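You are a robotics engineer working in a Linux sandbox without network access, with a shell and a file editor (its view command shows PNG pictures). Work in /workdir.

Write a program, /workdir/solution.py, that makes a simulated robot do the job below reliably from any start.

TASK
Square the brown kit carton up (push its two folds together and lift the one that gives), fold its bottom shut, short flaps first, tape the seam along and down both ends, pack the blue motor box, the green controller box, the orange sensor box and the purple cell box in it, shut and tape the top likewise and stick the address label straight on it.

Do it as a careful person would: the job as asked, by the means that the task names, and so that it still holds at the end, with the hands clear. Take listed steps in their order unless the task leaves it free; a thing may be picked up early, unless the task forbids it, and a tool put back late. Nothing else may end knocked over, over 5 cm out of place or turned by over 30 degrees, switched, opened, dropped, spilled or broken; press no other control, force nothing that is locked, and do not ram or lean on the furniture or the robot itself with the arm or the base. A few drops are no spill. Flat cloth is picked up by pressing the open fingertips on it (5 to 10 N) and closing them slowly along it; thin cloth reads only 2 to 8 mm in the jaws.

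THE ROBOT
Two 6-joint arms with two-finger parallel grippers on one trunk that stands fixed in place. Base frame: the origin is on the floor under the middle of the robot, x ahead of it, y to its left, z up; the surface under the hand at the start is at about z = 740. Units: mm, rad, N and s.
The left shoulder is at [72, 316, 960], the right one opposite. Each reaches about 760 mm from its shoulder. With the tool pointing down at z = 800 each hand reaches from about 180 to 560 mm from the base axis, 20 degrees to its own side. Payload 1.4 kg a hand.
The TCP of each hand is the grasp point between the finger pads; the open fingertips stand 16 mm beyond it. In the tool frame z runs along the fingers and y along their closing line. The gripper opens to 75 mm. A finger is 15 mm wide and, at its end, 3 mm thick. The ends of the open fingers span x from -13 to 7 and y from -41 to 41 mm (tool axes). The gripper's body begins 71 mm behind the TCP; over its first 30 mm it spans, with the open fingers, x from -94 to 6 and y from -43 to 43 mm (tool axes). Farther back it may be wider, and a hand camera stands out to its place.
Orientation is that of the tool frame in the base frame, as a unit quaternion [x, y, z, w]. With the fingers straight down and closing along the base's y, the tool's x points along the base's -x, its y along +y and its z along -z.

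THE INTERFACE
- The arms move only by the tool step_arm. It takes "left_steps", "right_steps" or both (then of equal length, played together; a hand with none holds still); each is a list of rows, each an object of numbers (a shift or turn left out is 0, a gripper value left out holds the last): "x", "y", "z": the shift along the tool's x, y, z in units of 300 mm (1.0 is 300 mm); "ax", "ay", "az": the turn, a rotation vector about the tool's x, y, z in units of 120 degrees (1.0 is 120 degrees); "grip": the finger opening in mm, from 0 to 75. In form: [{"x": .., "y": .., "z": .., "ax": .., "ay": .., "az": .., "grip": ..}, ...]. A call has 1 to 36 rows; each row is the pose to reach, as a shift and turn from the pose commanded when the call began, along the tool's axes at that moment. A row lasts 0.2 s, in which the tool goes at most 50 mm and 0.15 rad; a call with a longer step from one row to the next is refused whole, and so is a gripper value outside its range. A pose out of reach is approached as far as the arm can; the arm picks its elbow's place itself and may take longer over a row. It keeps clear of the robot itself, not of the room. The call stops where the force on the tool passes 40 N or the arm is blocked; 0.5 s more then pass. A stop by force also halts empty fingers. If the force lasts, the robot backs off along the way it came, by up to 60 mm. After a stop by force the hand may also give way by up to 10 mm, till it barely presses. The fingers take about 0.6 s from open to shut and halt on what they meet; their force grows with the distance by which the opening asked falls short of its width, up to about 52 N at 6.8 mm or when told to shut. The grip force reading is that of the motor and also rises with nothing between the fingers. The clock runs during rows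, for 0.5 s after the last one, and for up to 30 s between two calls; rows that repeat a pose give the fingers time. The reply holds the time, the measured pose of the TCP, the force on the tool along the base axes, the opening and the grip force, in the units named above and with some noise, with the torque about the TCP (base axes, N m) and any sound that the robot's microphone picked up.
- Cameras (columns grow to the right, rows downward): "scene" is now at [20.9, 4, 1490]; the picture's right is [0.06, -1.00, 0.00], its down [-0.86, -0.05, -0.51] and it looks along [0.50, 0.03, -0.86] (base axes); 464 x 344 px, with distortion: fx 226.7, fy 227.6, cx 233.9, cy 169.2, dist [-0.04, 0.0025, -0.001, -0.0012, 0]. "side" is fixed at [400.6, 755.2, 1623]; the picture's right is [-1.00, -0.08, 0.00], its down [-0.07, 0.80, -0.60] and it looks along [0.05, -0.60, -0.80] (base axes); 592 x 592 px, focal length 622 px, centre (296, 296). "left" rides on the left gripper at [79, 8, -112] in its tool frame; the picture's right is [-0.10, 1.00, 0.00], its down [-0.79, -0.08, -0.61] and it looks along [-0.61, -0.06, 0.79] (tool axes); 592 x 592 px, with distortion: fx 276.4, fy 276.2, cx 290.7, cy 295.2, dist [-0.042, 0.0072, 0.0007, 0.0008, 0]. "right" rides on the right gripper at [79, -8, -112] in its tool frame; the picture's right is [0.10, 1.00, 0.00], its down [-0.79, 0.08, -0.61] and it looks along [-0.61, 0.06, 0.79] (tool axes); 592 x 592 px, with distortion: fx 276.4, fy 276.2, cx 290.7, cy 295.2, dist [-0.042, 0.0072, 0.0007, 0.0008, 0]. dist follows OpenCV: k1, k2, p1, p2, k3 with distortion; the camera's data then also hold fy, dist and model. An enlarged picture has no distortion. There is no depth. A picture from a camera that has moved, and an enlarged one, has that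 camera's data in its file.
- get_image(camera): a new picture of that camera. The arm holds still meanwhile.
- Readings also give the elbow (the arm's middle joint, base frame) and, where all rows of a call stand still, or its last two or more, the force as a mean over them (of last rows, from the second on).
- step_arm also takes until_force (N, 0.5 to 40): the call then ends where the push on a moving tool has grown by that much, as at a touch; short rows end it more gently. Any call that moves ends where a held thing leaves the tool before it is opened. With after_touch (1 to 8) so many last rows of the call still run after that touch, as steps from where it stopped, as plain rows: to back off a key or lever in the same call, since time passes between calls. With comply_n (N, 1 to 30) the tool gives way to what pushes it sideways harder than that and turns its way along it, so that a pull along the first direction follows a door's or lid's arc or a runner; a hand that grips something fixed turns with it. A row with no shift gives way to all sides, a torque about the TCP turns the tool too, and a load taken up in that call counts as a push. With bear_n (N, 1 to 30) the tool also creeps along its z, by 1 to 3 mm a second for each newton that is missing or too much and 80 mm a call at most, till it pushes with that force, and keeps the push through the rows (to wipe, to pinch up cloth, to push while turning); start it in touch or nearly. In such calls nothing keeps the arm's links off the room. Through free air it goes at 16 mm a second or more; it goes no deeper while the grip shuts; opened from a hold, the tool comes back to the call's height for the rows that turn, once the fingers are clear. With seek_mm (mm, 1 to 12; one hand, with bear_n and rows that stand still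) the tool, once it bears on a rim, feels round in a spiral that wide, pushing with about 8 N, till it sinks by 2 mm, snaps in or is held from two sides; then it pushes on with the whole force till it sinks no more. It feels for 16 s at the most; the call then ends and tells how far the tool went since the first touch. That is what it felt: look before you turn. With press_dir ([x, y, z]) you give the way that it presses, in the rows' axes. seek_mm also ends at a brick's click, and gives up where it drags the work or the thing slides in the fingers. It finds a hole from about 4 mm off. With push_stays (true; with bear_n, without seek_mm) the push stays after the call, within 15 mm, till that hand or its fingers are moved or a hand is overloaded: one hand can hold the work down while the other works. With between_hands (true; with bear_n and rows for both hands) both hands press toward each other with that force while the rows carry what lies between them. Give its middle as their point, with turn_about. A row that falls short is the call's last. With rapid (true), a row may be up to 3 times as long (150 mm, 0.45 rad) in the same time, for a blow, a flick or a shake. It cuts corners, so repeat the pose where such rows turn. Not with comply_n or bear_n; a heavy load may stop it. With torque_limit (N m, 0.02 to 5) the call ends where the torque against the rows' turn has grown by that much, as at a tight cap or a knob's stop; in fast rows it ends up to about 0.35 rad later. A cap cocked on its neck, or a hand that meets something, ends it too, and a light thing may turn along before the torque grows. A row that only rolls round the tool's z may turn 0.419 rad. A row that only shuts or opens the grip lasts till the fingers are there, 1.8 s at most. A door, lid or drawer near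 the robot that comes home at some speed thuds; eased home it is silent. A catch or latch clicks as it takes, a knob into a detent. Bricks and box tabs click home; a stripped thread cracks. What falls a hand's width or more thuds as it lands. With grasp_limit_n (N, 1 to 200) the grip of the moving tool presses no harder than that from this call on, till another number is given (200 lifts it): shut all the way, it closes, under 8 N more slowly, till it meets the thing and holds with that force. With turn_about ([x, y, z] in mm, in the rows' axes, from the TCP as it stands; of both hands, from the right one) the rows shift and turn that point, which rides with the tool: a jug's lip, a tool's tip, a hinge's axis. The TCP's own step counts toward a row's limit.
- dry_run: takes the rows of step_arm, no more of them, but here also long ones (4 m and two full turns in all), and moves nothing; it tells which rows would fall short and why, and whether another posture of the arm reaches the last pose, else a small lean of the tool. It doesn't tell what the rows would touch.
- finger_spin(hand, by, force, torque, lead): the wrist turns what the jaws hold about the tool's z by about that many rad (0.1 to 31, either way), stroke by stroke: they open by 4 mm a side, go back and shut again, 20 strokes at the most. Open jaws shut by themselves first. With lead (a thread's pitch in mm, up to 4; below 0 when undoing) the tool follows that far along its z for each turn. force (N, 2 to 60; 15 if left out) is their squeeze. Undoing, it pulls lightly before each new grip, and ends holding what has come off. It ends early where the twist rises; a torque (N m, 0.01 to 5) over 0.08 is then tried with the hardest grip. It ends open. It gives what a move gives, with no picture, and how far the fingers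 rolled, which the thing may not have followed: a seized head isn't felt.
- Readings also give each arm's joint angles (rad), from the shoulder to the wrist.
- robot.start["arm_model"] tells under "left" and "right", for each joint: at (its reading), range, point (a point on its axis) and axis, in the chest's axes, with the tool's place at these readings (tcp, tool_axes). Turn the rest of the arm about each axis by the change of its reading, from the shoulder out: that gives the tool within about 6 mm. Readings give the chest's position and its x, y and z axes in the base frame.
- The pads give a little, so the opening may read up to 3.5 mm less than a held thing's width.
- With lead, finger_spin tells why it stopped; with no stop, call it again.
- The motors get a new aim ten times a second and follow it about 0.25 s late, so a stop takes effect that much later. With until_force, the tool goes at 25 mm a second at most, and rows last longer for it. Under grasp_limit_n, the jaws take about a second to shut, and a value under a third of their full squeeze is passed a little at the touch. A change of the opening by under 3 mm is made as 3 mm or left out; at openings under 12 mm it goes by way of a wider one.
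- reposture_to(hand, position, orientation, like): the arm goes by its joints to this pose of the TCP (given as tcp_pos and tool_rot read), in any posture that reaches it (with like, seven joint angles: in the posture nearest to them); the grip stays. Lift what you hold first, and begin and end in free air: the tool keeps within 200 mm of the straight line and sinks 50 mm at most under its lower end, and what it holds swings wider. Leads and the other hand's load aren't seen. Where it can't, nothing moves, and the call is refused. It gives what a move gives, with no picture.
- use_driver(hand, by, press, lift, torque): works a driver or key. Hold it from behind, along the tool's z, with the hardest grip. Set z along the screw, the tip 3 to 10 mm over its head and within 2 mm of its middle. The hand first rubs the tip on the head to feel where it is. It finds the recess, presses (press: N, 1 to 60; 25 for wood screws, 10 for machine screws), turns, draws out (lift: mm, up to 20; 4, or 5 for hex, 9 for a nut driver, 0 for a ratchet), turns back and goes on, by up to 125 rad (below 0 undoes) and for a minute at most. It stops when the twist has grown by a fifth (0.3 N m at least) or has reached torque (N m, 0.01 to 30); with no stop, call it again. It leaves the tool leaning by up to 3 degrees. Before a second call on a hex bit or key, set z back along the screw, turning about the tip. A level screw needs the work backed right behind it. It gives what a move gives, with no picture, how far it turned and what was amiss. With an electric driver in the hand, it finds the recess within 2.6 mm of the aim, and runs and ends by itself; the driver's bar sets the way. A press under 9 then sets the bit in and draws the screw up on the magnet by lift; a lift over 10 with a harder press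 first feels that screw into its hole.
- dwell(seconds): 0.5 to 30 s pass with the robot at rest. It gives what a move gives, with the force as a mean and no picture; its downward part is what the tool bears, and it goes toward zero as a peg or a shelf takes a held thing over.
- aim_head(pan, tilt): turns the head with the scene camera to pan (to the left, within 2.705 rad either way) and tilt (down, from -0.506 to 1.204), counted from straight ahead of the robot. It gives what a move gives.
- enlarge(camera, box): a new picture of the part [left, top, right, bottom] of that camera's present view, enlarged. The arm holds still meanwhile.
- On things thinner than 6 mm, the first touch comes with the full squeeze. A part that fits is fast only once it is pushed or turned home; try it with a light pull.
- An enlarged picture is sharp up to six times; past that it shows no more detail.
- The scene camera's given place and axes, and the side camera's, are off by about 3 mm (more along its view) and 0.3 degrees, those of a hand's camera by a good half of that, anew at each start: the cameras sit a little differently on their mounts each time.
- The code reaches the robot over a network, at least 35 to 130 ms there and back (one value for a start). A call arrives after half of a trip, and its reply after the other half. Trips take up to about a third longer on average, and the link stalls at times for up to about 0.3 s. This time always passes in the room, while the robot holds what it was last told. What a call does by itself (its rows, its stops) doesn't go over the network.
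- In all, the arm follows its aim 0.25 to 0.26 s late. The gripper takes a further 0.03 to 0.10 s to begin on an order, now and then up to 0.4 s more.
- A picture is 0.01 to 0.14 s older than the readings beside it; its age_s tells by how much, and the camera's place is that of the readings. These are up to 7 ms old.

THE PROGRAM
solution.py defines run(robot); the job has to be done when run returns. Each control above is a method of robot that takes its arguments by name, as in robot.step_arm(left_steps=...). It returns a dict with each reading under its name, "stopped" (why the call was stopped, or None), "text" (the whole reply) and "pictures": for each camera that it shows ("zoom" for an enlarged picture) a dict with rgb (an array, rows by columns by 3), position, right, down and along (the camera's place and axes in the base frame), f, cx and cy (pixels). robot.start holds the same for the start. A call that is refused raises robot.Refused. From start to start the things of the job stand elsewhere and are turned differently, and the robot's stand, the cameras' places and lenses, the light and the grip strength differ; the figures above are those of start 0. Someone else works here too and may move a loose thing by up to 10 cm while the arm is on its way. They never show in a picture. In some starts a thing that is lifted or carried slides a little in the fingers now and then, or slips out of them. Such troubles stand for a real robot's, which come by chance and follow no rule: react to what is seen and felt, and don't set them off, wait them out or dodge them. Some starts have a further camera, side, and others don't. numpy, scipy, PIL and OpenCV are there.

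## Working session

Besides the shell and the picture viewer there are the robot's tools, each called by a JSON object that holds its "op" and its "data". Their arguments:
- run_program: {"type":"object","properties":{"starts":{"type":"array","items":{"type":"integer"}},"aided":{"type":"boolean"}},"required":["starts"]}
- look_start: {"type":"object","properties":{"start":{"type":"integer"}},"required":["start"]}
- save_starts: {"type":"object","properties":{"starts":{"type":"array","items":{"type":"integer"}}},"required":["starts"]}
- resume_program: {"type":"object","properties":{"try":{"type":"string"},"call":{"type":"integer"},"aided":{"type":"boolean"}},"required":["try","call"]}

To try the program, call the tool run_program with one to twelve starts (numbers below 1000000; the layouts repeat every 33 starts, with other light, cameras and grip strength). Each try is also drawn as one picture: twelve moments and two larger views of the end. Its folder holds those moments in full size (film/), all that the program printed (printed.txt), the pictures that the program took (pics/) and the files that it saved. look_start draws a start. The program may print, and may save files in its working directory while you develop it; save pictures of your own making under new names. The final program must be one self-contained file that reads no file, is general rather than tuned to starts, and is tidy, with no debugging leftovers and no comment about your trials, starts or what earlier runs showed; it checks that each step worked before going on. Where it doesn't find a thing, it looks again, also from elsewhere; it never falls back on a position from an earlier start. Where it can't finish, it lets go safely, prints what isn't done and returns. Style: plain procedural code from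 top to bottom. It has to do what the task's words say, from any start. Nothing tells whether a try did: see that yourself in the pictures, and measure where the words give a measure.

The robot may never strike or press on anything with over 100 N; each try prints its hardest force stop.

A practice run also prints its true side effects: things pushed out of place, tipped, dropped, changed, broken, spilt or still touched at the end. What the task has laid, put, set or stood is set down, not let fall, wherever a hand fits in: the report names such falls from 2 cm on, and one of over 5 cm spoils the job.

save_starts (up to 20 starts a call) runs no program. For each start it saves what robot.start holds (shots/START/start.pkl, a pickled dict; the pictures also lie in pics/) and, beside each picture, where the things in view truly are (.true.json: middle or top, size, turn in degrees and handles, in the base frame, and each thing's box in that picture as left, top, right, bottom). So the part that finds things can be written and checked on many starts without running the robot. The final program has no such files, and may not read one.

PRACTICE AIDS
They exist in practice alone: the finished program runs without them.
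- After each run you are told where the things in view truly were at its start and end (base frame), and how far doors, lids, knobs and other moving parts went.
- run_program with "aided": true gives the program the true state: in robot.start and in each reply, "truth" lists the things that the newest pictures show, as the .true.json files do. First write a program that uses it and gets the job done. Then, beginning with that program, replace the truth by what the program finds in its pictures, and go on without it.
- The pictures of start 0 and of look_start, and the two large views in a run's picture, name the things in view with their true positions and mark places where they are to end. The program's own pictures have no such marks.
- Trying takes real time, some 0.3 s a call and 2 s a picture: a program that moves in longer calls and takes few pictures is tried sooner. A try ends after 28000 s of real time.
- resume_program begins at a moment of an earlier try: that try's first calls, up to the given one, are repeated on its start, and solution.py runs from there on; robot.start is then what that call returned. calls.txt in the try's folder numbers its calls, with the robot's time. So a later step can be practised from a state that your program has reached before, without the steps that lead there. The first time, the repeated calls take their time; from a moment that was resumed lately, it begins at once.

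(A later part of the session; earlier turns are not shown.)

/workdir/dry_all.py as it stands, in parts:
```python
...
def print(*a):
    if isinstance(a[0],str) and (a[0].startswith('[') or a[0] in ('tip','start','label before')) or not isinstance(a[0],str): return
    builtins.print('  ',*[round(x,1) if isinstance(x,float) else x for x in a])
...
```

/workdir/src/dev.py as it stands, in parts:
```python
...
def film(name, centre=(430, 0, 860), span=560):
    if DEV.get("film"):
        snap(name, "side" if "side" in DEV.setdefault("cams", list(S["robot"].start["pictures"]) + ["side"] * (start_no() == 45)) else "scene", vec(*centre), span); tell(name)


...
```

{"op": "run_program", "data": {"starts": [330,331,332,333,334,335,336,337,338,339,340,341]}}

```text
start 330: the program ran to its end; ended at 709 s after 424 calls; force stops 0; side effects: none; picture: runs/104_start330/film.png
truly, at the start (base frame, mm): brown kit carton middle [423.0, 109.0, 742.0], turned -75.0 degrees; blue motor box middle [461.0, 458.0, 762.0], turned -86.0 degrees; brown kit carton inside top [380.0, 98.0, 818.0], turned -75.0 degrees; green controller box middle [460.0, 358.0, 759.0], turned -93.0 degrees; orange sensor box middle [353.0, 456.0, 760.0], turned -95.0 degrees; purple cell box middle [353.0, 356.0, 759.0], turned -84.0 degrees; address label middle [563.0, -391.0, 815.0], turned -100.0 degrees; red tape gun middle [482.0, -240.0, 769.0], turned -2.0 degrees; label feeder middle [589.0, -395.0, 777.0], turned -100.0 degrees; brown kit carton right bottom flap middle [388.0, -92.0, 744.0], turned to -0.0 degrees (shut 90.0, open 0.0); order board middle [404.0, 407.0, 744.0], turned -89.0 degrees; brown kit carton back bottom flap middle [375.0, -59.0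, 751.0], turned to 0.0 degrees (shut 90.0, open 0.0); brown kit carton right wall middle [470.0, -70.0, 744.0], turned to 2.0 degrees (shut 90.0, open 0.0); brown kit carton back wall middle [461.0, -36.0, 751.0], turned to 178.0 degrees (shut 90.0, open 0.0)
truly, at the end (base frame, mm): brown kit carton middle [400.0, 99.0, 792.0], turned 28.0 degrees; blue motor box middle [471.0, 101.0, 761.0], turned 116.0 degrees; brown kit carton inside top [436.0, 31.0, 748.0], turned 28.0 degrees; green controller box middle [383.0, 54.0, 758.0], turned 117.0 degrees; orange sensor box middle [488.0, 37.0, 759.0], turned 117.0 degrees; purple cell box middle [423.0, -2.0, 758.0], turned 119.0 degrees; address label middle [456.0, 2.0, 845.0], turned -63.0 degrees; order board middle [404.0, 407.0, 744.0], turned -89.0 degrees
truly, parts that move: brown kit carton right bottom flap turns from 90 (shut) to 0 (open) degrees: -0 at the start, -0 to 160.7 on the way, 89.7 at the end; brown kit carton back bottom flap turns from 90 (shut) to 0 (open) degrees: 0 at the start, 0 to 90.5 on the way, 90 at the end; brown kit carton right wall turns from 90 (shut) to 0 (open) degrees: 2 at the start, 2 to 91.3 on the way, 87.5 at the end; brown kit carton back wall turns from 90 (shut) to 0 (open) degrees: 178 at the start, 45 to 178 on the way, 92.5 at the end; brown kit carton left top flap turns from 90 (shut) to 0 (open) degrees: 0 at the start, 0 to 157 on the way, 95 at the end; brown kit carton left wall turns from 90 (shut) to 0 (open) degrees: 2 at the start, 2 to 135 on the way, 87.5 at the end; brown kit carton front top flap turns from 90 (shut) to 0 (open) degrees: 0 at the start, -0.2 to 90.4 on the way, 90 at the end; brown kit carton left bottom flap turns from 90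 (shut) to 0 (open) degrees: 0 at the start, 0 to 156.7 on the way, 89.7 at the end
The carton is packed, taped and labelled.

start 331: the program ran to its end; ended at 729 s after 437 calls; force stops 0; side effects: none; picture: runs/104_start331/film.png
truly, at the start (base frame, mm): brown kit carton middle [475.0, 76.0, 742.0], turned -90.0 degrees; blue motor box middle [459.0, 272.0, 762.0], turned 161.0 degrees; brown kit carton inside top [430.0, 76.0, 818.0], turned -90.0 degrees; green controller box middle [367.0, 312.0, 759.0], turned 154.0 degrees; orange sensor box middle [499.0, 372.0, 760.0], turned 152.0 degrees; purple cell box middle [407.0, 411.0, 759.0], turned 163.0 degrees; address label middle [529.0, -417.0, 815.0], turned -76.0 degrees; brown kit carton back bottom flap middle [385.0, -74.0, 751.0], turned to 0.0 degrees (shut 90.0, open 0.0); brown kit carton front bottom flap middle [386.0, 76.0, 742.0], turned to 0.0 degrees (shut 90.0, open 0.0); brown kit carton back wall middle [474.0, -74.0, 751.0], turned to 178.0 degrees (shut 90.0, open 0.0); brown kit carton left bottom flap middle [390.0, 111.0, 748.0], turned to 0.0 degrees (shut 90.0, open 0.0); brown kit carton left wall middle [475.0, 111.0, 748.0], turned to 2.0 degrees (shut 90.0, open 0.0); red tape gun middle [480.0, -248.0, 769.0], turned -2.0 degrees; brown kit carton back top flap middle [563.0, -74.0, 751.0], turned to 0.0 degrees (shut 90.0, open 0.0); order board middle [434.0, 344.0, 744.0], turned 158.0 degrees; brown kit carton front top flap middle [563.0, 76.0, 742.0], turned to 0.0 degrees (shut 90.0, open 0.0)
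truly, at the end (base frame, mm): brown kit carton middle [380.0, 89.0, 792.0], turned 27.0 degrees; blue motor box middle [444.0, 86.0, 761.0], turned -64.0 degrees; brown kit carton inside top [415.0, 21.0, 748.0], turned 27.0 degrees; green controller box middle [361.0, 42.0, 758.0], turned -62.0 degrees; orange sensor box middle [467.0, 25.0, 759.0], turned -64.0 degrees; purple cell box middle [401.0, -12.0, 758.0], turned -63.0 degrees; address label middle [429.0, -8.0, 845.0], turned -64.0 degrees; order board middle [434.0, 344.0, 744.0], turned 158.0 degrees; label feeder middle [554.0, -411.0, 777.0], turned -76.0 degrees
truly, parts that move: brown kit carton back bottom flap turns from 90 (shut) to 0 (open) degrees: 0 at the start, 0 to 90.5 on the way, 90 at the end; brown kit carton front bottom flap turns from 90 (shut) to 0 (open) degrees: 0 at the start, -0.3 to 90.5 on the way, 90 at the end; brown kit carton back wall turns from 90 (shut) to 0 (open) degrees: 178 at the start, 45 to 178 on the way, 92.6 at the end; brown kit carton left bottom flap turns from 90 (shut) to 0 (open) degrees: 0 at the start, 0 to 154.9 on the way, 89.7 at the end; brown kit carton left wall turns from 90 (shut) to 0 (open) degrees: 2 at the start, 2 to 135 on the way, 87.4 at the end; brown kit carton back top flap turns from 90 (shut) to 0 (open) degrees: 0 at the start, -1 to 90.4 on the way, 90.3 at the end; brown kit carton front top flap turns from 90 (shut) to 0 (open) degrees: 0 at the start, 0 to 90.4 on the way, 89.9 at the end; brown kit carton left top flap turns from 90 (shut) to 0 (open) degrees: 0 at the start, 0 to 154.7 on the way, 93.5 at the end
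The carton is packed, taped and labelled.

start 332: the program ran to its end; ended at 753 s after 428 calls; force stops 0; side effects: none; picture: runs/104_start332/film.png
truly, at the start (base frame, mm): brown kit carton middle [495.0, 36.0, 742.0], turned -98.0 degrees; blue motor box middle [603.0, 323.0, 762.0], turned -88.0 degrees; brown kit carton inside top [450.0, 42.0, 818.0], turned -98.0 degrees; green controller box middle [599.0, 223.0, 759.0], turned -95.0 degrees; orange sensor box middle [495.0, 324.0, 760.0], turned -97.0 degrees; purple cell box middle [492.0, 224.0, 759.0], turned -86.0 degrees; address label middle [497.0, -458.0, 815.0], turned -84.0 degrees; brown kit carton back bottom flap middle [385.0, -100.0, 751.0], turned to 0.0 degrees (shut 90.0, open 0.0); brown kit carton back wall middle [473.0, -113.0, 751.0], turned to 178.0 degrees (shut 90.0, open 0.0); brown kit carton front bottom flap middle [407.0, 48.0, 742.0], turned to 0.0 degrees (shut 90.0, open 0.0); brown kit carton left bottom flap middle [415.0, 82.0, 748.0], turned to 0.0 degrees (shut 90.0, open 0.0); brown kit carton back top flap middle [561.0, -125.0, 751.0], turned to 0.0 degrees (shut 90.0, open 0.0); brown kit carton left wall middle [499.0, 70.0, 748.0], turned to 2.0 degrees (shut 90.0, open 0.0); red tape gun middle [475.0, -296.0, 769.0], turned -1.0 degrees; brown kit carton front top flap middle [582.0, 23.0, 742.0], turned to 0.0 degrees (shut 90.0, open 0.0); brown kit carton left top flap middle [584.0, 58.0, 748.0], turned to 0.0 degrees (shut 90.0, open 0.0)
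truly, at the end (base frame, mm): brown kit carton middle [377.0, 91.0, 792.0], turned 27.0 degrees; blue motor box middle [374.0, 55.0, 760.0], turned 116.0 degrees; brown kit carton inside top [412.0, 23.0, 748.0], turned 27.0 degrees; green controller box middle [395.0, -3.0, 758.0], turned 112.0 degrees; orange sensor box middle [441.0, 88.0, 759.0], turned 107.0 degrees; purple cell box middle [468.0, 28.0, 758.0], turned 116.0 degrees; address label middle [426.0, -9.0, 845.0], turned -64.0 degrees; label feeder middle [523.0, -456.0, 777.0], turned -84.0 degrees; red tape gun middle [474.0, -297.0, 769.0], turned 0.0 degrees
truly, parts that move: brown kit carton back bottom flap turns from 90 (shut) to 0 (open) degrees: 0 at the start, 0 to 90.5 on the way, 90 at the end; brown kit carton back wall turns from 90 (shut) to 0 (open) degrees: 178 at the start, 45 to 178 on the way, 92.5 at the end; brown kit carton front bottom flap turns from 90 (shut) to 0 (open) degrees: 0 at the start, -0.5 to 90.6 on the way, 90 at the end; brown kit carton left bottom flap turns from 90 (shut) to 0 (open) degrees: 0 at the start, 0 to 156.7 on the way, 89.7 at the end; brown kit carton back top flap turns from 90 (shut) to 0 (open) degrees: 0 at the start, -0.5 to 90.5 on the way, 90.4 at the end; brown kit carton left wall turns from 90 (shut) to 0 (open) degrees: 2 at the start, 2 to 135 on the way, 87.5 at the end; brown kit carton front top flap turns from 90 (shut) to 0 (open) degrees: 0 at the start, 0 to 90.5 on the way, 89.7 at the end; brown kit carton left top flap turns from 90 (shut) to 0 (open) degrees: 0 at the start, 0 to 157.6 on the way, 95.4 at the end
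The carton is packed, taped and labelled.

start 333: the program ran to its end; ended at 743 s after 446 calls; force stops 0; side effects: none; picture: runs/104_start333/film.png
truly, at the start (base frame, mm): brown kit carton middle [384.0, 60.0, 742.0], turned -76.0 degrees; blue motor box middle [437.0, 393.0, 762.0], turned -172.0 degrees; brown kit carton inside top [341.0, 49.0, 818.0], turned -76.0 degrees; green controller box middle [337.0, 387.0, 759.0], turned -179.0 degrees; orange sensor box middle [428.0, 500.0, 760.0], turned 179.0 degrees; purple cell box middle [328.0, 494.0, 759.0], turned -170.0 degrees; address label middle [411.0, -463.0, 815.0], turned -71.0 degrees; label feeder middle [435.0, -454.0, 777.0], turned -71.0 degrees; red tape gun middle [405.0, -287.0, 769.0], turned -5.0 degrees; order board middle [382.0, 446.0, 744.0], turned -175.0 degrees; brown kit carton right bottom flap middle [347.0, -141.0, 744.0], turned to -0.0 degrees (shut 90.0, open 0.0); brown kit carton left wall middle [376.0, 94.0, 748.0], turned to 2.0 degrees (shut 90.0, open 0.0); brown kit carton back bottom flap middle [335.0, -107.0, 751.0], turned to 0.0 degrees (shut 90.0, open 0.0); brown kit carton left top flap middle [458.0, 115.0, 748.0], turned to 0.0 degrees (shut 90.0, open 0.0); brown kit carton left bottom flap middle [293.0, 73.0, 748.0], turned to 0.0 degrees (shut 90.0, open 0.0); brown kit carton right wall middle [430.0, -120.0, 744.0], turned to 2.0 degrees (shut 90.0, open 0.0)
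truly, at the end (base frame, mm): brown kit carton middle [373.0, 84.0, 792.0], turned 29.0 degrees; blue motor box middle [436.0, 86.0, 761.0], turned 119.0 degrees; brown kit carton inside top [410.0, 17.0, 748.0], turned 29.0 degrees; green controller box middle [355.0, 39.0, 758.0], turned 118.0 degrees; orange sensor box middle [459.0, 22.0, 759.0], turned -61.0 degrees; purple cell box middle [397.0, -15.0, 758.0], turned -61.0 degrees; address label middle [433.0, -17.0, 845.0], turned -61.0 degrees; order board middle [382.0, 446.0, 744.0], turned -175.0 degrees; label feeder middle [435.0, -455.0, 777.0], turned -71.0 degrees; red tape gun middle [404.0, -285.0, 769.0], turned -2.0 degrees
truly, parts that move: brown kit carton right bottom flap turns from 90 (shut) to 0 (open) degrees: -0 at the start, -0 to 159.8 on the way, 89.7 at the end; brown kit carton left wall turns from 90 (shut) to 0 (open) degrees: 2 at the start, 2 to 135 on the way, 87.4 at the end; brown kit carton back bottom flap turns from 90 (shut) to 0 (open) degrees: 0 at the start, 0 to 90.5 on the way, 90 at the end; brown kit carton left top flap turns from 90 (shut) to 0 (open) degrees: 0 at the start, 0 to 155.5 on the way, 94 at the end; brown kit carton left bottom flap turns from 90 (shut) to 0 (open) degrees: 0 at the start, 0 to 159.5 on the way, 89.7 at the end; brown kit carton right wall turns from 90 (shut) to 0 (open) degrees: 2 at the start, 2 to 135 on the way, 87.4 at the end; brown kit carton back wall turns from 90 (shut) to 0 (open) degrees: 178 at the start, 45 to 178 on the way, 92.6 at the end; brown kit carton front top flap turns from 90 (shut) to 0 (open) degrees: 0 at the start, -0.3 to 90.4 on the way, 89.8 at the end
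The carton is packed, taped and labelled.

start 334: the program ran to its end; ended at 746 s after 443 calls; force stops 0; side effects: none; picture: runs/104_start334/film.png
truly, at the start (base frame, mm): brown kit carton middle [506.0, 72.0, 742.0], turned -85.0 degrees; blue motor box middle [574.0, 316.0, 762.0], turned -153.0 degrees; brown kit carton inside top [462.0, 68.0, 818.0], turned -85.0 degrees; green controller box middle [482.0, 278.0, 759.0], turned -160.0 degrees; orange sensor box middle [530.0, 415.0, 760.0], turned -162.0 degrees; purple cell box middle [438.0, 376.0, 759.0], turned -151.0 degrees; address label middle [581.0, -391.0, 815.0], turned -87.0 degrees; brown kit carton back bottom flap middle [432.0, -86.0, 751.0], turned to 0.0 degrees (shut 90.0, open 0.0); brown kit carton front bottom flap middle [418.0, 63.0, 742.0], turned to 0.0 degrees (shut 90.0, open 0.0); brown kit carton left bottom flap middle [418.0, 99.0, 748.0], turned to 0.0 degrees (shut 90.0, open 0.0); brown kit carton right bottom flap middle [439.0, -120.0, 744.0], turned to -0.0 degrees (shut 90.0, open 0.0); brown kit carton back wall middle [521.0, -77.0, 751.0], turned to 178.0 degrees (shut 90.0, open 0.0); brown kit carton left wall middle [503.0, 107.0, 748.0], turned to 2.0 degrees (shut 90.0, open 0.0); brown kit carton right wall middle [524.0, -112.0, 744.0], turned to 2.0 degrees (shut 90.0, open 0.0); brown kit carton back top flap middle [609.0, -69.0, 751.0], turned to 0.0 degrees (shut 90.0, open 0.0); brown kit carton front top flap middle [595.0, 80.0, 742.0], turned to 0.0 degrees (shut 90.0, open 0.0)
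truly, at the end (base frame, mm): brown kit carton middle [377.0, 86.0, 792.0], turned 28.0 degrees; blue motor box middle [443.0, 86.0, 761.0], turned -60.0 degrees; brown kit carton inside top [413.0, 18.0, 748.0], turned 28.0 degrees; green controller box middle [359.0, 41.0, 758.0], turned 118.0 degrees; orange sensor box middle [465.0, 25.0, 759.0], turned -62.0 degrees; purple cell box middle [401.0, -15.0, 757.0], turned 119.0 degrees; address label middle [430.0, -11.0, 845.0], turned -63.0 degrees; order board middle [505.0, 349.0, 744.0], turned -156.0 degrees
truly, parts that move: brown kit carton back bottom flap turns from 90 (shut) to 0 (open) degrees: 0 at the start, 0 to 90.6 on the way, 90 at the end; brown kit carton front bottom flap turns from 90 (shut) to 0 (open) degrees: 0 at the start, -0.1 to 90.6 on the way, 90 at the end; brown kit carton left bottom flap turns from 90 (shut) to 0 (open) degrees: 0 at the start, 0 to 158.4 on the way, 89.7 at the end; brown kit carton right bottom flap turns from 90 (shut) to 0 (open) degrees: -0 at the start, -0 to 163.7 on the way, 89.7 at the end; brown kit carton back wall turns from 90 (shut) to 0 (open) degrees: 178 at the start, 45 to 178 on the way, 92.6 at the end; brown kit carton left wall turns from 90 (shut) to 0 (open) degrees: 2 at the start, 2 to 135 on the way, 87.4 at the end; brown kit carton right wall turns from 90 (shut) to 0 (open) degrees: 2 at the start, 2 to 135 on the way, 87.4 at the end; brown kit carton back top flap turns from 90 (shut) to 0 (open) degrees: 0 at the start, -1.3 to 90.4 on the way, 90.3 at the end
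The carton is packed, taped and labelled.

start 335: the program ran to its end; ended at 754 s after 467 calls; force stops 0; side effects: none; picture: runs/104_start335/film.png
truly, at the start (base frame, mm): brown kit carton middle [395.0, -30.0, 742.0], turned -92.0 degrees; blue motor box middle [240.0, 245.0, 762.0], turned 82.0 degrees; brown kit carton inside top [351.0, -29.0, 818.0], turned -92.0 degrees; green controller box middle [263.0, 343.0, 759.0], turned 75.0 degrees; orange sensor box middle [346.0, 224.0, 760.0], turned 73.0 degrees; purple cell box middle [368.0, 322.0, 759.0], turned 84.0 degrees; address label middle [440.0, -536.0, 815.0], turned -88.0 degrees; red tape gun middle [372.0, -389.0, 769.0], turned -2.0 degrees; label feeder middle [466.0, -535.0, 777.0], turned -88.0 degrees; order board middle [307.0, 283.0, 744.0], turned 79.0 degrees; brown kit carton left bottom flap middle [311.0, 7.0, 748.0], turned to 0.0 degrees (shut 90.0, open 0.0); brown kit carton left wall middle [396.0, 5.0, 748.0], turned to 2.0 degrees (shut 90.0, open 0.0); brown kit carton left top flap middle [481.0, 2.0, 748.0], turned to 0.0 degrees (shut 90.0, open 0.0); brown kit carton front bottom flap middle [306.0, -28.0, 742.0], turned to 0.0 degrees (shut 90.0, open 0.0); brown kit carton front top flap middle [484.0, -33.0, 742.0], turned to 0.0 degrees (shut 90.0, open 0.0); brown kit carton right wall middle [390.0, -216.0, 744.0], turned to 2.0 degrees (shut 90.0, open 0.0)
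truly, at the end (base frame, mm): brown kit carton middle [443.0, -60.0, 792.0], turned -153.0 degrees; blue motor box middle [378.0, -60.0, 761.0], turned 118.0 degrees; brown kit carton inside top [408.0, 9.0, 748.0], turned -153.0 degrees; green controller box middle [462.0, -9.0, 758.0], turned 123.0 degrees; orange sensor box middle [357.0, 4.0, 759.0], turned 117.0 degrees; purple cell box middle [419.0, 39.0, 757.0], turned 117.0 degrees; address label middle [414.0, -22.0, 845.0], turned -64.0 degrees; red tape gun middle [372.0, -390.0, 769.0], turned -1.0 degrees; order board middle [307.0, 283.0, 744.0], turned 79.0 degrees; label feeder middle [466.0, -535.0, 777.0], turned -88.0 degrees
truly, parts that move: brown kit carton left bottom flap turns from 90 (shut) to 0 (open) degrees: 0 at the start, 0 to 158.3 on the way, 89.7 at the end; brown kit carton left wall turns from 90 (shut) to 0 (open) degrees: 2 at the start, 2 to 135 on the way, 87.4 at the end; brown kit carton left top flap turns from 90 (shut) to 0 (open) degrees: 0 at the start, 0 to 155.8 on the way, 94.4 at the end; brown kit carton front bottom flap turns from 90 (shut) to 0 (open) degrees: 0 at the start, -0.4 to 90.6 on the way, 90 at the end; brown kit carton front top flap turns from 90 (shut) to 0 (open) degrees: 0 at the start, -2.2 to 90.5 on the way, 90.4 at the end; brown kit carton right wall turns from 90 (shut) to 0 (open) degrees: 2 at the start, 2 to 135 on the way, 87.4 at the end; brown kit carton right bottom flap turns from 90 (shut) to 0 (open) degrees: -0 at the start, -0 to 157.7 on the way, 89.9 at the end; brown kit carton back bottom flap turns from 90 (shut) to 0 (open) degrees: 0 at the start, 0 to 90.5 on the way, 90 at the end
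The carton is packed, taped and labelled.

start 336: the program ran to its end; ended at 751 s after 450 calls; force stops 0; side effects: none; picture: runs/104_start336/film.png
truly, at the start (base frame, mm): brown kit carton middle [445.0, 82.0, 742.0], turned -88.0 degrees; blue motor box middle [519.0, 365.0, 762.0], turned -94.0 degrees; brown kit carton inside top [400.0, 81.0, 818.0], turned -88.0 degrees; green controller box middle [503.0, 267.0, 759.0], turned -101.0 degrees; orange sensor box middle [412.0, 379.0, 760.0], turned -103.0 degrees; purple cell box middle [397.0, 280.0, 759.0], turned -92.0 degrees; address label middle [492.0, -395.0, 815.0], turned -111.0 degrees; brown kit carton back bottom flap middle [360.0, -70.0, 751.0], turned to 0.0 degrees (shut 90.0, open 0.0); brown kit carton front bottom flap middle [356.0, 80.0, 742.0], turned to 0.0 degrees (shut 90.0, open 0.0); brown kit carton right bottom flap middle [365.0, -105.0, 744.0], turned to -0.0 degrees (shut 90.0, open 0.0); brown kit carton left bottom flap middle [359.0, 115.0, 748.0], turned to 0.0 degrees (shut 90.0, open 0.0); brown kit carton back wall middle [449.0, -67.0, 751.0], turned to 178.0 degrees (shut 90.0, open 0.0); brown kit carton left wall middle [444.0, 118.0, 748.0], turned to 2.0 degrees (shut 90.0, open 0.0); red tape gun middle [417.0, -239.0, 769.0], turned -3.0 degrees; brown kit carton back top flap middle [538.0, -65.0, 751.0], turned to 0.0 degrees (shut 90.0, open 0.0); brown kit carton right top flap middle [535.0, -100.0, 744.0], turned to -0.0 degrees (shut 90.0, open 0.0)
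truly, at the end (base frame, mm): brown kit carton middle [460.0, -40.0, 792.0], turned -153.0 degrees; blue motor box middle [472.0, -3.0, 760.0], turned -65.0 degrees; brown kit carton inside top [425.0, 29.0, 748.0], turned -153.0 degrees; green controller box middle [454.0, 63.0, 758.0], turned -69.0 degrees; orange sensor box middle [401.0, -37.0, 759.0], turned -66.0 degrees; purple cell box middle [371.0, 26.0, 758.0], turned -64.0 degrees; address label middle [437.0, -5.0, 845.0], turned -65.0 degrees; label feeder middle [516.0, -405.0, 777.0], turned -111.0 degrees; order board middle [455.0, 323.0, 744.0], turned -97.0 degrees; red tape gun middle [421.0, -247.0, 769.0], turned -5.0 degrees
truly, parts that move: brown kit carton back bottom flap turns from 90 (shut) to 0 (open) degrees: 0 at the start, -3.4 to 90.4 on the way, 90 at the end; brown kit carton front bottom flap turns from 90 (shut) to 0 (open) degrees: 0 at the start, -3.3 to 90.6 on the way, 90 at the end; brown kit carton right bottom flap turns from 90 (shut) to 0 (open) degrees: -0 at the start, -0 to 156.8 on the way, 89.7 at the end; brown kit carton left bottom flap turns from 90 (shut) to 0 (open) degrees: 0 at the start, 0 to 162.5 on the way, 89.7 at the end; brown kit carton back wall turns from 90 (shut) to 0 (open) degrees: 178 at the start, 45 to 178 on the way, 92.6 at the end; brown kit carton left wall turns from 90 (shut) to 0 (open) degrees: 2 at the start, 2 to 135 on the way, 87.4 at the end; brown kit carton back top flap turns from 90 (shut) to 0 (open) degrees: 0 at the start, -0.3 to 90.4 on the way, 90.3 at the end; brown kit carton right top flap turns from 90 (shut) to 0 (open) degrees: -0 at the start, -0 to 152.2 on the way, 92.1 at the end
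The carton is packed, taped and labelled.

start 337: the program ran to its end; ended at 728 s after 435 calls; force stops 0; side effects: none; picture: runs/104_start337/film.png
truly, at the start (base frame, mm): brown kit carton middle [472.0, 32.0, 742.0], turned -97.0 degrees; blue motor box middle [495.0, 370.0, 762.0], turned -169.0 degrees; brown kit carton inside top [428.0, 37.0, 818.0], turned -97.0 degrees; green controller box middle [396.0, 360.0, 759.0], turned -176.0 degrees; orange sensor box middle [481.0, 477.0, 760.0], turned -178.0 degrees; purple cell box middle [382.0, 466.0, 759.0], turned -167.0 degrees; address label middle [482.0, -470.0, 815.0], turned -71.0 degrees; label feeder middle [506.0, -461.0, 777.0], turned -71.0 degrees; red tape gun middle [458.0, -295.0, 769.0], turned -2.0 degrees; order board middle [438.0, 421.0, 744.0], turned -172.0 degrees; brown kit carton right bottom flap middle [365.0, -141.0, 744.0], turned to -0.0 degrees (shut 90.0, open 0.0); brown kit carton right wall middle [449.0, -152.0, 744.0], turned to 2.0 degrees (shut 90.0, open 0.0); brown kit carton back bottom flap middle [366.0, -106.0, 751.0], turned to 0.0 degrees (shut 90.0, open 0.0); brown kit carton back wall middle [454.0, -117.0, 751.0], turned to 178.0 degrees (shut 90.0, open 0.0); brown kit carton back top flap middle [542.0, -128.0, 751.0], turned to 0.0 degrees (shut 90.0, open 0.0)
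truly, at the end (base frame, mm): brown kit carton middle [357.0, 78.0, 792.0], turned 32.0 degrees; blue motor box middle [419.0, 82.0, 761.0], turned 123.0 degrees; brown kit carton inside top [398.0, 13.0, 748.0], turned 32.0 degrees; green controller box middle [344.0, 33.0, 758.0], turned 122.0 degrees; orange sensor box middle [448.0, 22.0, 759.0], turned 121.0 degrees; purple cell box middle [389.0, -18.0, 757.0], turned 122.0 degrees; address label middle [416.0, -14.0, 845.0], turned -60.0 degrees; order board middle [438.0, 421.0, 744.0], turned -172.0 degrees; label feeder middle [506.0, -461.0, 777.0], turned -71.0 degrees; red tape gun middle [462.0, -292.0, 769.0], turned 0.0 degrees
truly, parts that move: brown kit carton right bottom flap turns from 90 (shut) to 0 (open) degrees: -0 at the start, -0 to 159.1 on the way, 89.7 at the end; brown kit carton right wall turns from 90 (shut) to 0 (open) degrees: 2 at the start, 2 to 135 on the way, 87.4 at the end; brown kit carton back bottom flap turns from 90 (shut) to 0 (open) degrees: 0 at the start, 0 to 90.5 on the way, 90 at the end; brown kit carton back wall turns from 90 (shut) to 0 (open) degrees: 178 at the start, 45 to 178 on the way, 92.6 at the end; brown kit carton back top flap turns from 90 (shut) to 0 (open) degrees: 0 at the start, -0.8 to 90.4 on the way, 90.3 at the end; brown kit carton left bottom flap turns from 90 (shut) to 0 (open) degrees: 0 at the start, 0 to 161 on the way, 89.7 at the end; brown kit carton left wall turns from 90 (shut) to 0 (open) degrees: 2 at the start, 2 to 135 on the way, 87.4 at the end; brown kit carton front bottom flap turns from 90 (shut) to 0 (open) degrees: 0 at the start, -0.1 to 90.6 on the way, 90 at the end
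The carton is packed, taped and labelled.

start 338: the program ran to its end; ended at 709 s after 420 calls; force stops 0; side effects: none; picture: runs/104_start338/film.png
truly, at the start (base frame, mm): brown kit carton middle [411.0, 68.0, 742.0], turned -81.0 degrees; blue motor box middle [507.0, 341.0, 762.0], turned -151.0 degrees; brown kit carton inside top [367.0, 61.0, 818.0], turned -81.0 degrees; green controller box middle [416.0, 300.0, 759.0], turned -158.0 degrees; orange sensor box middle [460.0, 438.0, 760.0], turned -160.0 degrees; purple cell box middle [369.0, 397.0, 759.0], turned -149.0 degrees; address label middle [513.0, -403.0, 815.0], turned -87.0 degrees; order board middle [437.0, 372.0, 744.0], turned -154.0 degrees; label feeder middle [539.0, -402.0, 777.0], turned -87.0 degrees; brown kit carton left wall middle [406.0, 103.0, 748.0], turned to 2.0 degrees (shut 90.0, open 0.0); red tape gun middle [520.0, -251.0, 769.0], turned 1.0 degrees; brown kit carton left bottom flap middle [322.0, 89.0, 748.0], turned to 0.0 degrees (shut 90.0, open 0.0); brown kit carton right bottom flap middle [357.0, -128.0, 744.0], turned to -0.0 degrees (shut 90.0, open 0.0); brown kit carton left top flap middle [490.0, 116.0, 748.0], turned to 0.0 degrees (shut 90.0, open 0.0); brown kit carton back bottom flap middle [347.0, -94.0, 751.0], turned to 0.0 degrees (shut 90.0, open 0.0); brown kit carton front bottom flap middle [324.0, 54.0, 742.0], turned to 0.0 degrees (shut 90.0, open 0.0)
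truly, at the end (base frame, mm): brown kit carton middle [387.0, 85.0, 792.0], turned 24.0 degrees; blue motor box middle [450.0, 80.0, 761.0], turned 117.0 degrees; brown kit carton inside top [419.0, 14.0, 748.0], turned 24.0 degrees; green controller box middle [366.0, 42.0, 758.0], turned -66.0 degrees; orange sensor box middle [470.0, 16.0, 759.0], turned -66.0 degrees; purple cell box middle [405.0, -15.0, 757.0], turned -66.0 degrees; address label middle [437.0, -13.0, 845.0], turned -67.0 degrees; order board middle [437.0, 372.0, 744.0], turned -154.0 degrees; label feeder middle [539.0, -402.0, 777.0], turned -87.0 degrees
truly, parts that move: brown kit carton left wall turns from 90 (shut) to 0 (open) degrees: 2 at the start, 2 to 135 on the way, 87.4 at the end; brown kit carton left bottom flap turns from 90 (shut) to 0 (open) degrees: 0 at the start, 0 to 160.4 on the way, 89.7 at the end; brown kit carton right bottom flap turns from 90 (shut) to 0 (open) degrees: -0 at the start, -0 to 155.8 on the way, 89.8 at the end; brown kit carton left top flap turns from 90 (shut) to 0 (open) degrees: 0 at the start, 0 to 155.7 on the way, 94.3 at the end; brown kit carton back bottom flap turns from 90 (shut) to 0 (open) degrees: 0 at the start, 0 to 90.4 on the way, 90 at the end; brown kit carton front bottom flap turns from 90 (shut) to 0 (open) degrees: 0 at the start, 0 to 90.6 on the way, 90 at the end; brown kit carton right wall turns from 90 (shut) to 0 (open) degrees: 2 at the start, 2 to 135 on the way, 87.5 at the end; brown kit carton front top flap turns from 90 (shut) to 0 (open) degrees: 0 at the start, 0 to 90.4 on the way, 90.2 at the end
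The carton is packed, taped and labelled.

start 339: the program ran to its end; ended at 869 s after 510 calls; force stops 0; side effects: none; picture: runs/104_start339/film.png
truly, at the start (base frame, mm): brown kit carton middle [464.0, -26.0, 742.0], turned -92.0 degrees; blue motor box middle [439.0, 160.0, 762.0], turned 100.0 degrees; brown kit carton inside top [419.0, -24.0, 818.0], turned -92.0 degrees; green controller box middle [429.0, 260.0, 759.0], turned 93.0 degrees; orange sensor box middle [546.0, 174.0, 760.0], turned 91.0 degrees; purple cell box middle [535.0, 273.0, 759.0], turned 102.0 degrees; address label middle [476.0, -513.0, 815.0], turned -82.0 degrees; brown kit carton back bottom flap middle [370.0, -173.0, 751.0], turned to 0.0 degrees (shut 90.0, open 0.0); brown kit carton front bottom flap middle [375.0, -23.0, 742.0], turned to 0.0 degrees (shut 90.0, open 0.0); brown kit carton left bottom flap middle [380.0, 12.0, 748.0], turned to 0.0 degrees (shut 90.0, open 0.0); brown kit carton back wall middle [459.0, -176.0, 751.0], turned to 178.0 degrees (shut 90.0, open 0.0); brown kit carton left wall middle [465.0, 9.0, 748.0], turned to 2.0 degrees (shut 90.0, open 0.0); brown kit carton back top flap middle [548.0, -179.0, 751.0], turned to 0.0 degrees (shut 90.0, open 0.0); brown kit carton front top flap middle [553.0, -29.0, 742.0], turned to 0.0 degrees (shut 90.0, open 0.0); brown kit carton left top flap middle [550.0, 6.0, 748.0], turned to 0.0 degrees (shut 90.0, open 0.0); red tape gun middle [506.0, -356.0, 769.0], turned 2.0 degrees
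truly, at the end (base frame, mm): brown kit carton middle [372.0, 24.0, 792.0], turned 27.0 degrees; blue motor box middle [437.0, 20.0, 761.0], turned -61.0 degrees; brown kit carton inside top [408.0, -45.0, 748.0], turned 27.0 degrees; green controller box middle [353.0, -22.0, 758.0], turned -63.0 degrees; orange sensor box middle [466.0, -35.0, 759.0], turned -62.0 degrees; purple cell box middle [396.0, -75.0, 757.0], turned -62.0 degrees; address label middle [416.0, -74.0, 845.0], turned -64.0 degrees; label feeder middle [499.0, -510.0, 777.0], turned -83.0 degrees; red tape gun middle [503.0, -352.0, 769.0], turned 4.0 degrees
truly, parts that move: brown kit carton back bottom flap turns from 90 (shut) to 0 (open) degrees: 0 at the start, -1.8 to 90.5 on the way, 90 at the end; brown kit carton front bottom flap turns from 90 (shut) to 0 (open) degrees: 0 at the start, -1.7 to 90.6 on the way, 90 at the end; brown kit carton left bottom flap turns from 90 (shut) to 0 (open) degrees: 0 at the start, 0 to 158.8 on the way, 89.7 at the end; brown kit carton back wall turns from 90 (shut) to 0 (open) degrees: 178 at the start, 45 to 178 on the way, 92.5 at the end; brown kit carton left wall turns from 90 (shut) to 0 (open) degrees: 2 at the start, 2 to 135 on the way, 87.5 at the end; brown kit carton back top flap turns from 90 (shut) to 0 (open) degrees: 0 at the start, -1.7 to 90.4 on the way, 90.3 at the end; brown kit carton front top flap turns from 90 (shut) to 0 (open) degrees: 0 at the start, -2.2 to 90.4 on the way, 89.9 at the end; brown kit carton left top flap turns from 90 (shut) to 0 (open) degrees: 0 at the start, 0 to 155.8 on the way, 94.3 at the end
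The carton is packed, taped and labelled.

start 340: the program ran to its end; ended at 738 s after 452 calls; force stops 0; side effects: none; picture: runs/104_start340/film.png
truly, at the start (base frame, mm): brown kit carton middle [335.0, 61.0, 742.0], turned -103.0 degrees; blue motor box middle [249.0, 274.0, 762.0], turned 93.0 degrees; brown kit carton inside top [291.0, 71.0, 818.0], turned -103.0 degrees; green controller box middle [252.0, 374.0, 759.0], turned 86.0 degrees; orange sensor box middle [357.0, 274.0, 760.0], turned 84.0 degrees; purple cell box middle [359.0, 374.0, 759.0], turned 95.0 degrees; address label middle [460.0, -459.0, 815.0], turned -88.0 degrees; brown kit carton back wall middle [302.0, -85.0, 751.0], turned to 178.0 degrees (shut 90.0, open 0.0); brown kit carton back bottom flap middle [215.0, -66.0, 751.0], turned to 0.0 degrees (shut 90.0, open 0.0); brown kit carton right wall middle [294.0, -120.0, 744.0], turned to 2.0 degrees (shut 90.0, open 0.0); brown kit carton right bottom flap middle [211.0, -101.0, 744.0], turned to -0.0 degrees (shut 90.0, open 0.0); brown kit carton back top flap middle [388.0, -105.0, 751.0], turned to 0.0 degrees (shut 90.0, open 0.0); brown kit carton front bottom flap middle [248.0, 81.0, 742.0], turned to 0.0 degrees (shut 90.0, open 0.0); order board middle [307.0, 324.0, 744.0], turned 90.0 degrees; brown kit carton left wall middle [342.0, 95.0, 748.0], turned to 2.0 degrees (shut 90.0, open 0.0); brown kit carton left bottom flap middle [260.0, 114.0, 748.0], turned to 0.0 degrees (shut 90.0, open 0.0)
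truly, at the end (base frame, mm): brown kit carton middle [407.0, 103.0, 792.0], turned 26.0 degrees; blue motor box middle [384.0, 59.0, 761.0], turned -60.0 degrees; brown kit carton inside top [441.0, 34.0, 748.0], turned 26.0 degrees; green controller box middle [408.0, 1.0, 758.0], turned -65.0 degrees; orange sensor box middle [460.0, 97.0, 759.0], turned -62.0 degrees; purple cell box middle [494.0, 36.0, 758.0], turned -64.0 degrees; address label middle [455.0, 4.0, 845.0], turned -65.0 degrees; order board middle [307.0, 324.0, 744.0], turned 90.0 degrees; label feeder middle [486.0, -458.0, 777.0], turned -87.0 degrees; red tape gun middle [400.0, -303.0, 769.0], turned 5.0 degrees
truly, parts that move: brown kit carton back wall turns from 90 (shut) to 0 (open) degrees: 178 at the start, 45 to 178 on the way, 92.5 at the end; brown kit carton back bottom flap turns from 90 (shut) to 0 (open) degrees: 0 at the start, -1.5 to 90.5 on the way, 90 at the end; brown kit carton right wall turns from 90 (shut) to 0 (open) degrees: 2 at the start, 2 to 135 on the way, 87.5 at the end; brown kit carton right bottom flap turns from 90 (shut) to 0 (open) degrees: -0 at the start, -0 to 159.2 on the way, 89.7 at the end; brown kit carton back top flap turns from 90 (shut) to 0 (open) degrees: 0 at the start, -0.8 to 90.6 on the way, 90.5 at the end; brown kit carton front bottom flap turns from 90 (shut) to 0 (open) degrees: 0 at the start, -1.5 to 90.6 on the way, 90 at the end; brown kit carton left wall turns from 90 (shut) to 0 (open) degrees: 2 at the start, 2 to 135 on the way, 87.5 at the end; brown kit carton left bottom flap turns from 90 (shut) to 0 (open) degrees: 0 at the start, 0 to 160.9 on the way, 89.7 at the end
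The carton is packed, taped and labelled.

start 341: the program ran to its end; ended at 751 s after 442 calls; force stops 0; side effects: none; picture: runs/104_start341/film.png
truly, at the start (base frame, mm): blue motor box middle [394.0, 388.0, 762.0], turned 57.0 degrees; brown kit carton inside top [424.0, 67.0, 818.0], turned -101.0 degrees; green controller box middle [455.0, 467.0, 759.0], turned 50.0 degrees; orange sensor box middle [481.0, 324.0, 760.0], turned 48.0 degrees; purple cell box middle [541.0, 404.0, 759.0], turned 59.0 degrees; address label middle [618.0, -387.0, 815.0], turned -93.0 degrees; brown kit carton back bottom flap middle [351.0, -71.0, 751.0], turned to 0.0 degrees (shut 90.0, open 0.0); brown kit carton right bottom flap middle [348.0, -106.0, 744.0], turned to -0.0 degrees (shut 90.0, open 0.0); brown kit carton front bottom flap middle [381.0, 76.0, 742.0], turned to 0.0 degrees (shut 90.0, open 0.0); brown kit carton left bottom flap middle [391.0, 110.0, 748.0], turned to 0.0 degrees (shut 90.0, open 0.0); brown kit carton back wall middle [438.0, -89.0, 751.0], turned to 178.0 degrees (shut 90.0, open 0.0); order board middle [470.0, 394.0, 744.0], turned 54.0 degrees; brown kit carton right wall middle [431.0, -123.0, 744.0], turned to 2.0 degrees (shut 90.0, open 0.0); brown kit carton left wall middle [475.0, 93.0, 748.0], turned to 2.0 degrees (shut 90.0, open 0.0); brown kit carton back top flap middle [525.0, -106.0, 751.0], turned to 0.0 degrees (shut 90.0, open 0.0); brown kit carton right top flap middle [515.0, -140.0, 744.0], turned to -0.0 degrees (shut 90.0, open 0.0)
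truly, at the end (base frame, mm): brown kit carton middle [418.0, 105.0, 792.0], turned 28.0 degrees; blue motor box middle [481.0, 102.0, 761.0], turned -62.0 degrees; brown kit carton inside top [454.0, 37.0, 748.0], turned 28.0 degrees; green controller box middle [400.0, 61.0, 758.0], turned -63.0 degrees; orange sensor box middle [501.0, 41.0, 759.0], turned -62.0 degrees; purple cell box middle [440.0, 5.0, 758.0], turned -62.0 degrees; address label middle [469.0, 7.0, 845.0], turned -63.0 degrees; order board middle [470.0, 394.0, 744.0], turned 54.0 degrees
truly, parts that move: brown kit carton back bottom flap turns from 90 (shut) to 0 (open) degrees: 0 at the start, 0 to 90.5 on the way, 90 at the end; brown kit carton right bottom flap turns from 90 (shut) to 0 (open) degrees: -0 at the start, -0 to 157.9 on the way, 89.7 at the end; brown kit carton front bottom flap turns from 90 (shut) to 0 (open) degrees: 0 at the start, -0.7 to 90.6 on the way, 90 at the end; brown kit carton left bottom flap turns from 90 (shut) to 0 (open) degrees: 0 at the start, 0 to 158.7 on the way, 89.7 at the end; brown kit carton back wall turns from 90 (shut) to 0 (open) degrees: 178 at the start, 45 to 178 on the way, 92.5 at the end; brown kit carton right wall turns from 90 (shut) to 0 (open) degrees: 2 at the start, 2 to 135 on the way, 87.5 at the end; brown kit carton left wall turns from 90 (shut) to 0 (open) degrees: 2 at the start, 2 to 135 on the way, 87.5 at the end; brown kit carton back top flap turns from 90 (shut) to 0 (open) degrees: 0 at the start, -1.2 to 90.4 on the way, 90.3 at the end
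The carton is packed, taped and labelled.
```

```bash
cd /workdir && cmp solution.py final_solution.py && echo same && ls runs | tail -14 && ls runs/104_start330 runs/104_start330/film && cat runs/104_start330/printed.txt | tail -5 && python3 -c "
from PIL import Image
import glob
for f in sorted(glob.glob('runs/104_start330/film/*'))+['runs/104_start330/film.png']:
    if f.endswith(('png','jpg')): print(f, Image.open(f).size)
"
```

```text
same
102_start302
103_start306
104_start330
104_start331
104_start332
104_start333
104_start334
104_start335
104_start336
104_start337
104_start338
104_start339
104_start340
104_start341
runs/104_start330:
calls.txt
film
film.png
pics
printed.txt
solution.py

runs/104_start330/film:
00_0s.png
01_19s.png
02_58s.png
03_88s.png
04_120s.png
05_176s.png
06_219s.png
07_308s.png
08_385s.png
09_477s.png
10_659s.png
11_709s.png
The carton is packed, taped and labelled.
runs/104_start330/film/00_0s.png (640, 400)
runs/104_start330/film/01_19s.png (640, 400)
runs/104_start330/film/02_58s.png (640, 400)
runs/104_start330/film/03_88s.png (640, 400)
runs/104_start330/film/04_120s.png (640, 400)
runs/104_start330/film/05_176s.png (640, 400)
runs/104_start330/film/06_219s.png (640, 400)
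runs/104_start330/film/07_308s.png (640, 400)
runs/104_start330/film/08_385s.png (640, 400)
runs/104_start330/film/09_477s.png (640, 400)
runs/104_start330/film/10_659s.png (640, 400)
runs/104_start330/film/11_709s.png (640, 400)
runs/104_start330/film.png (1280, 1000)
```

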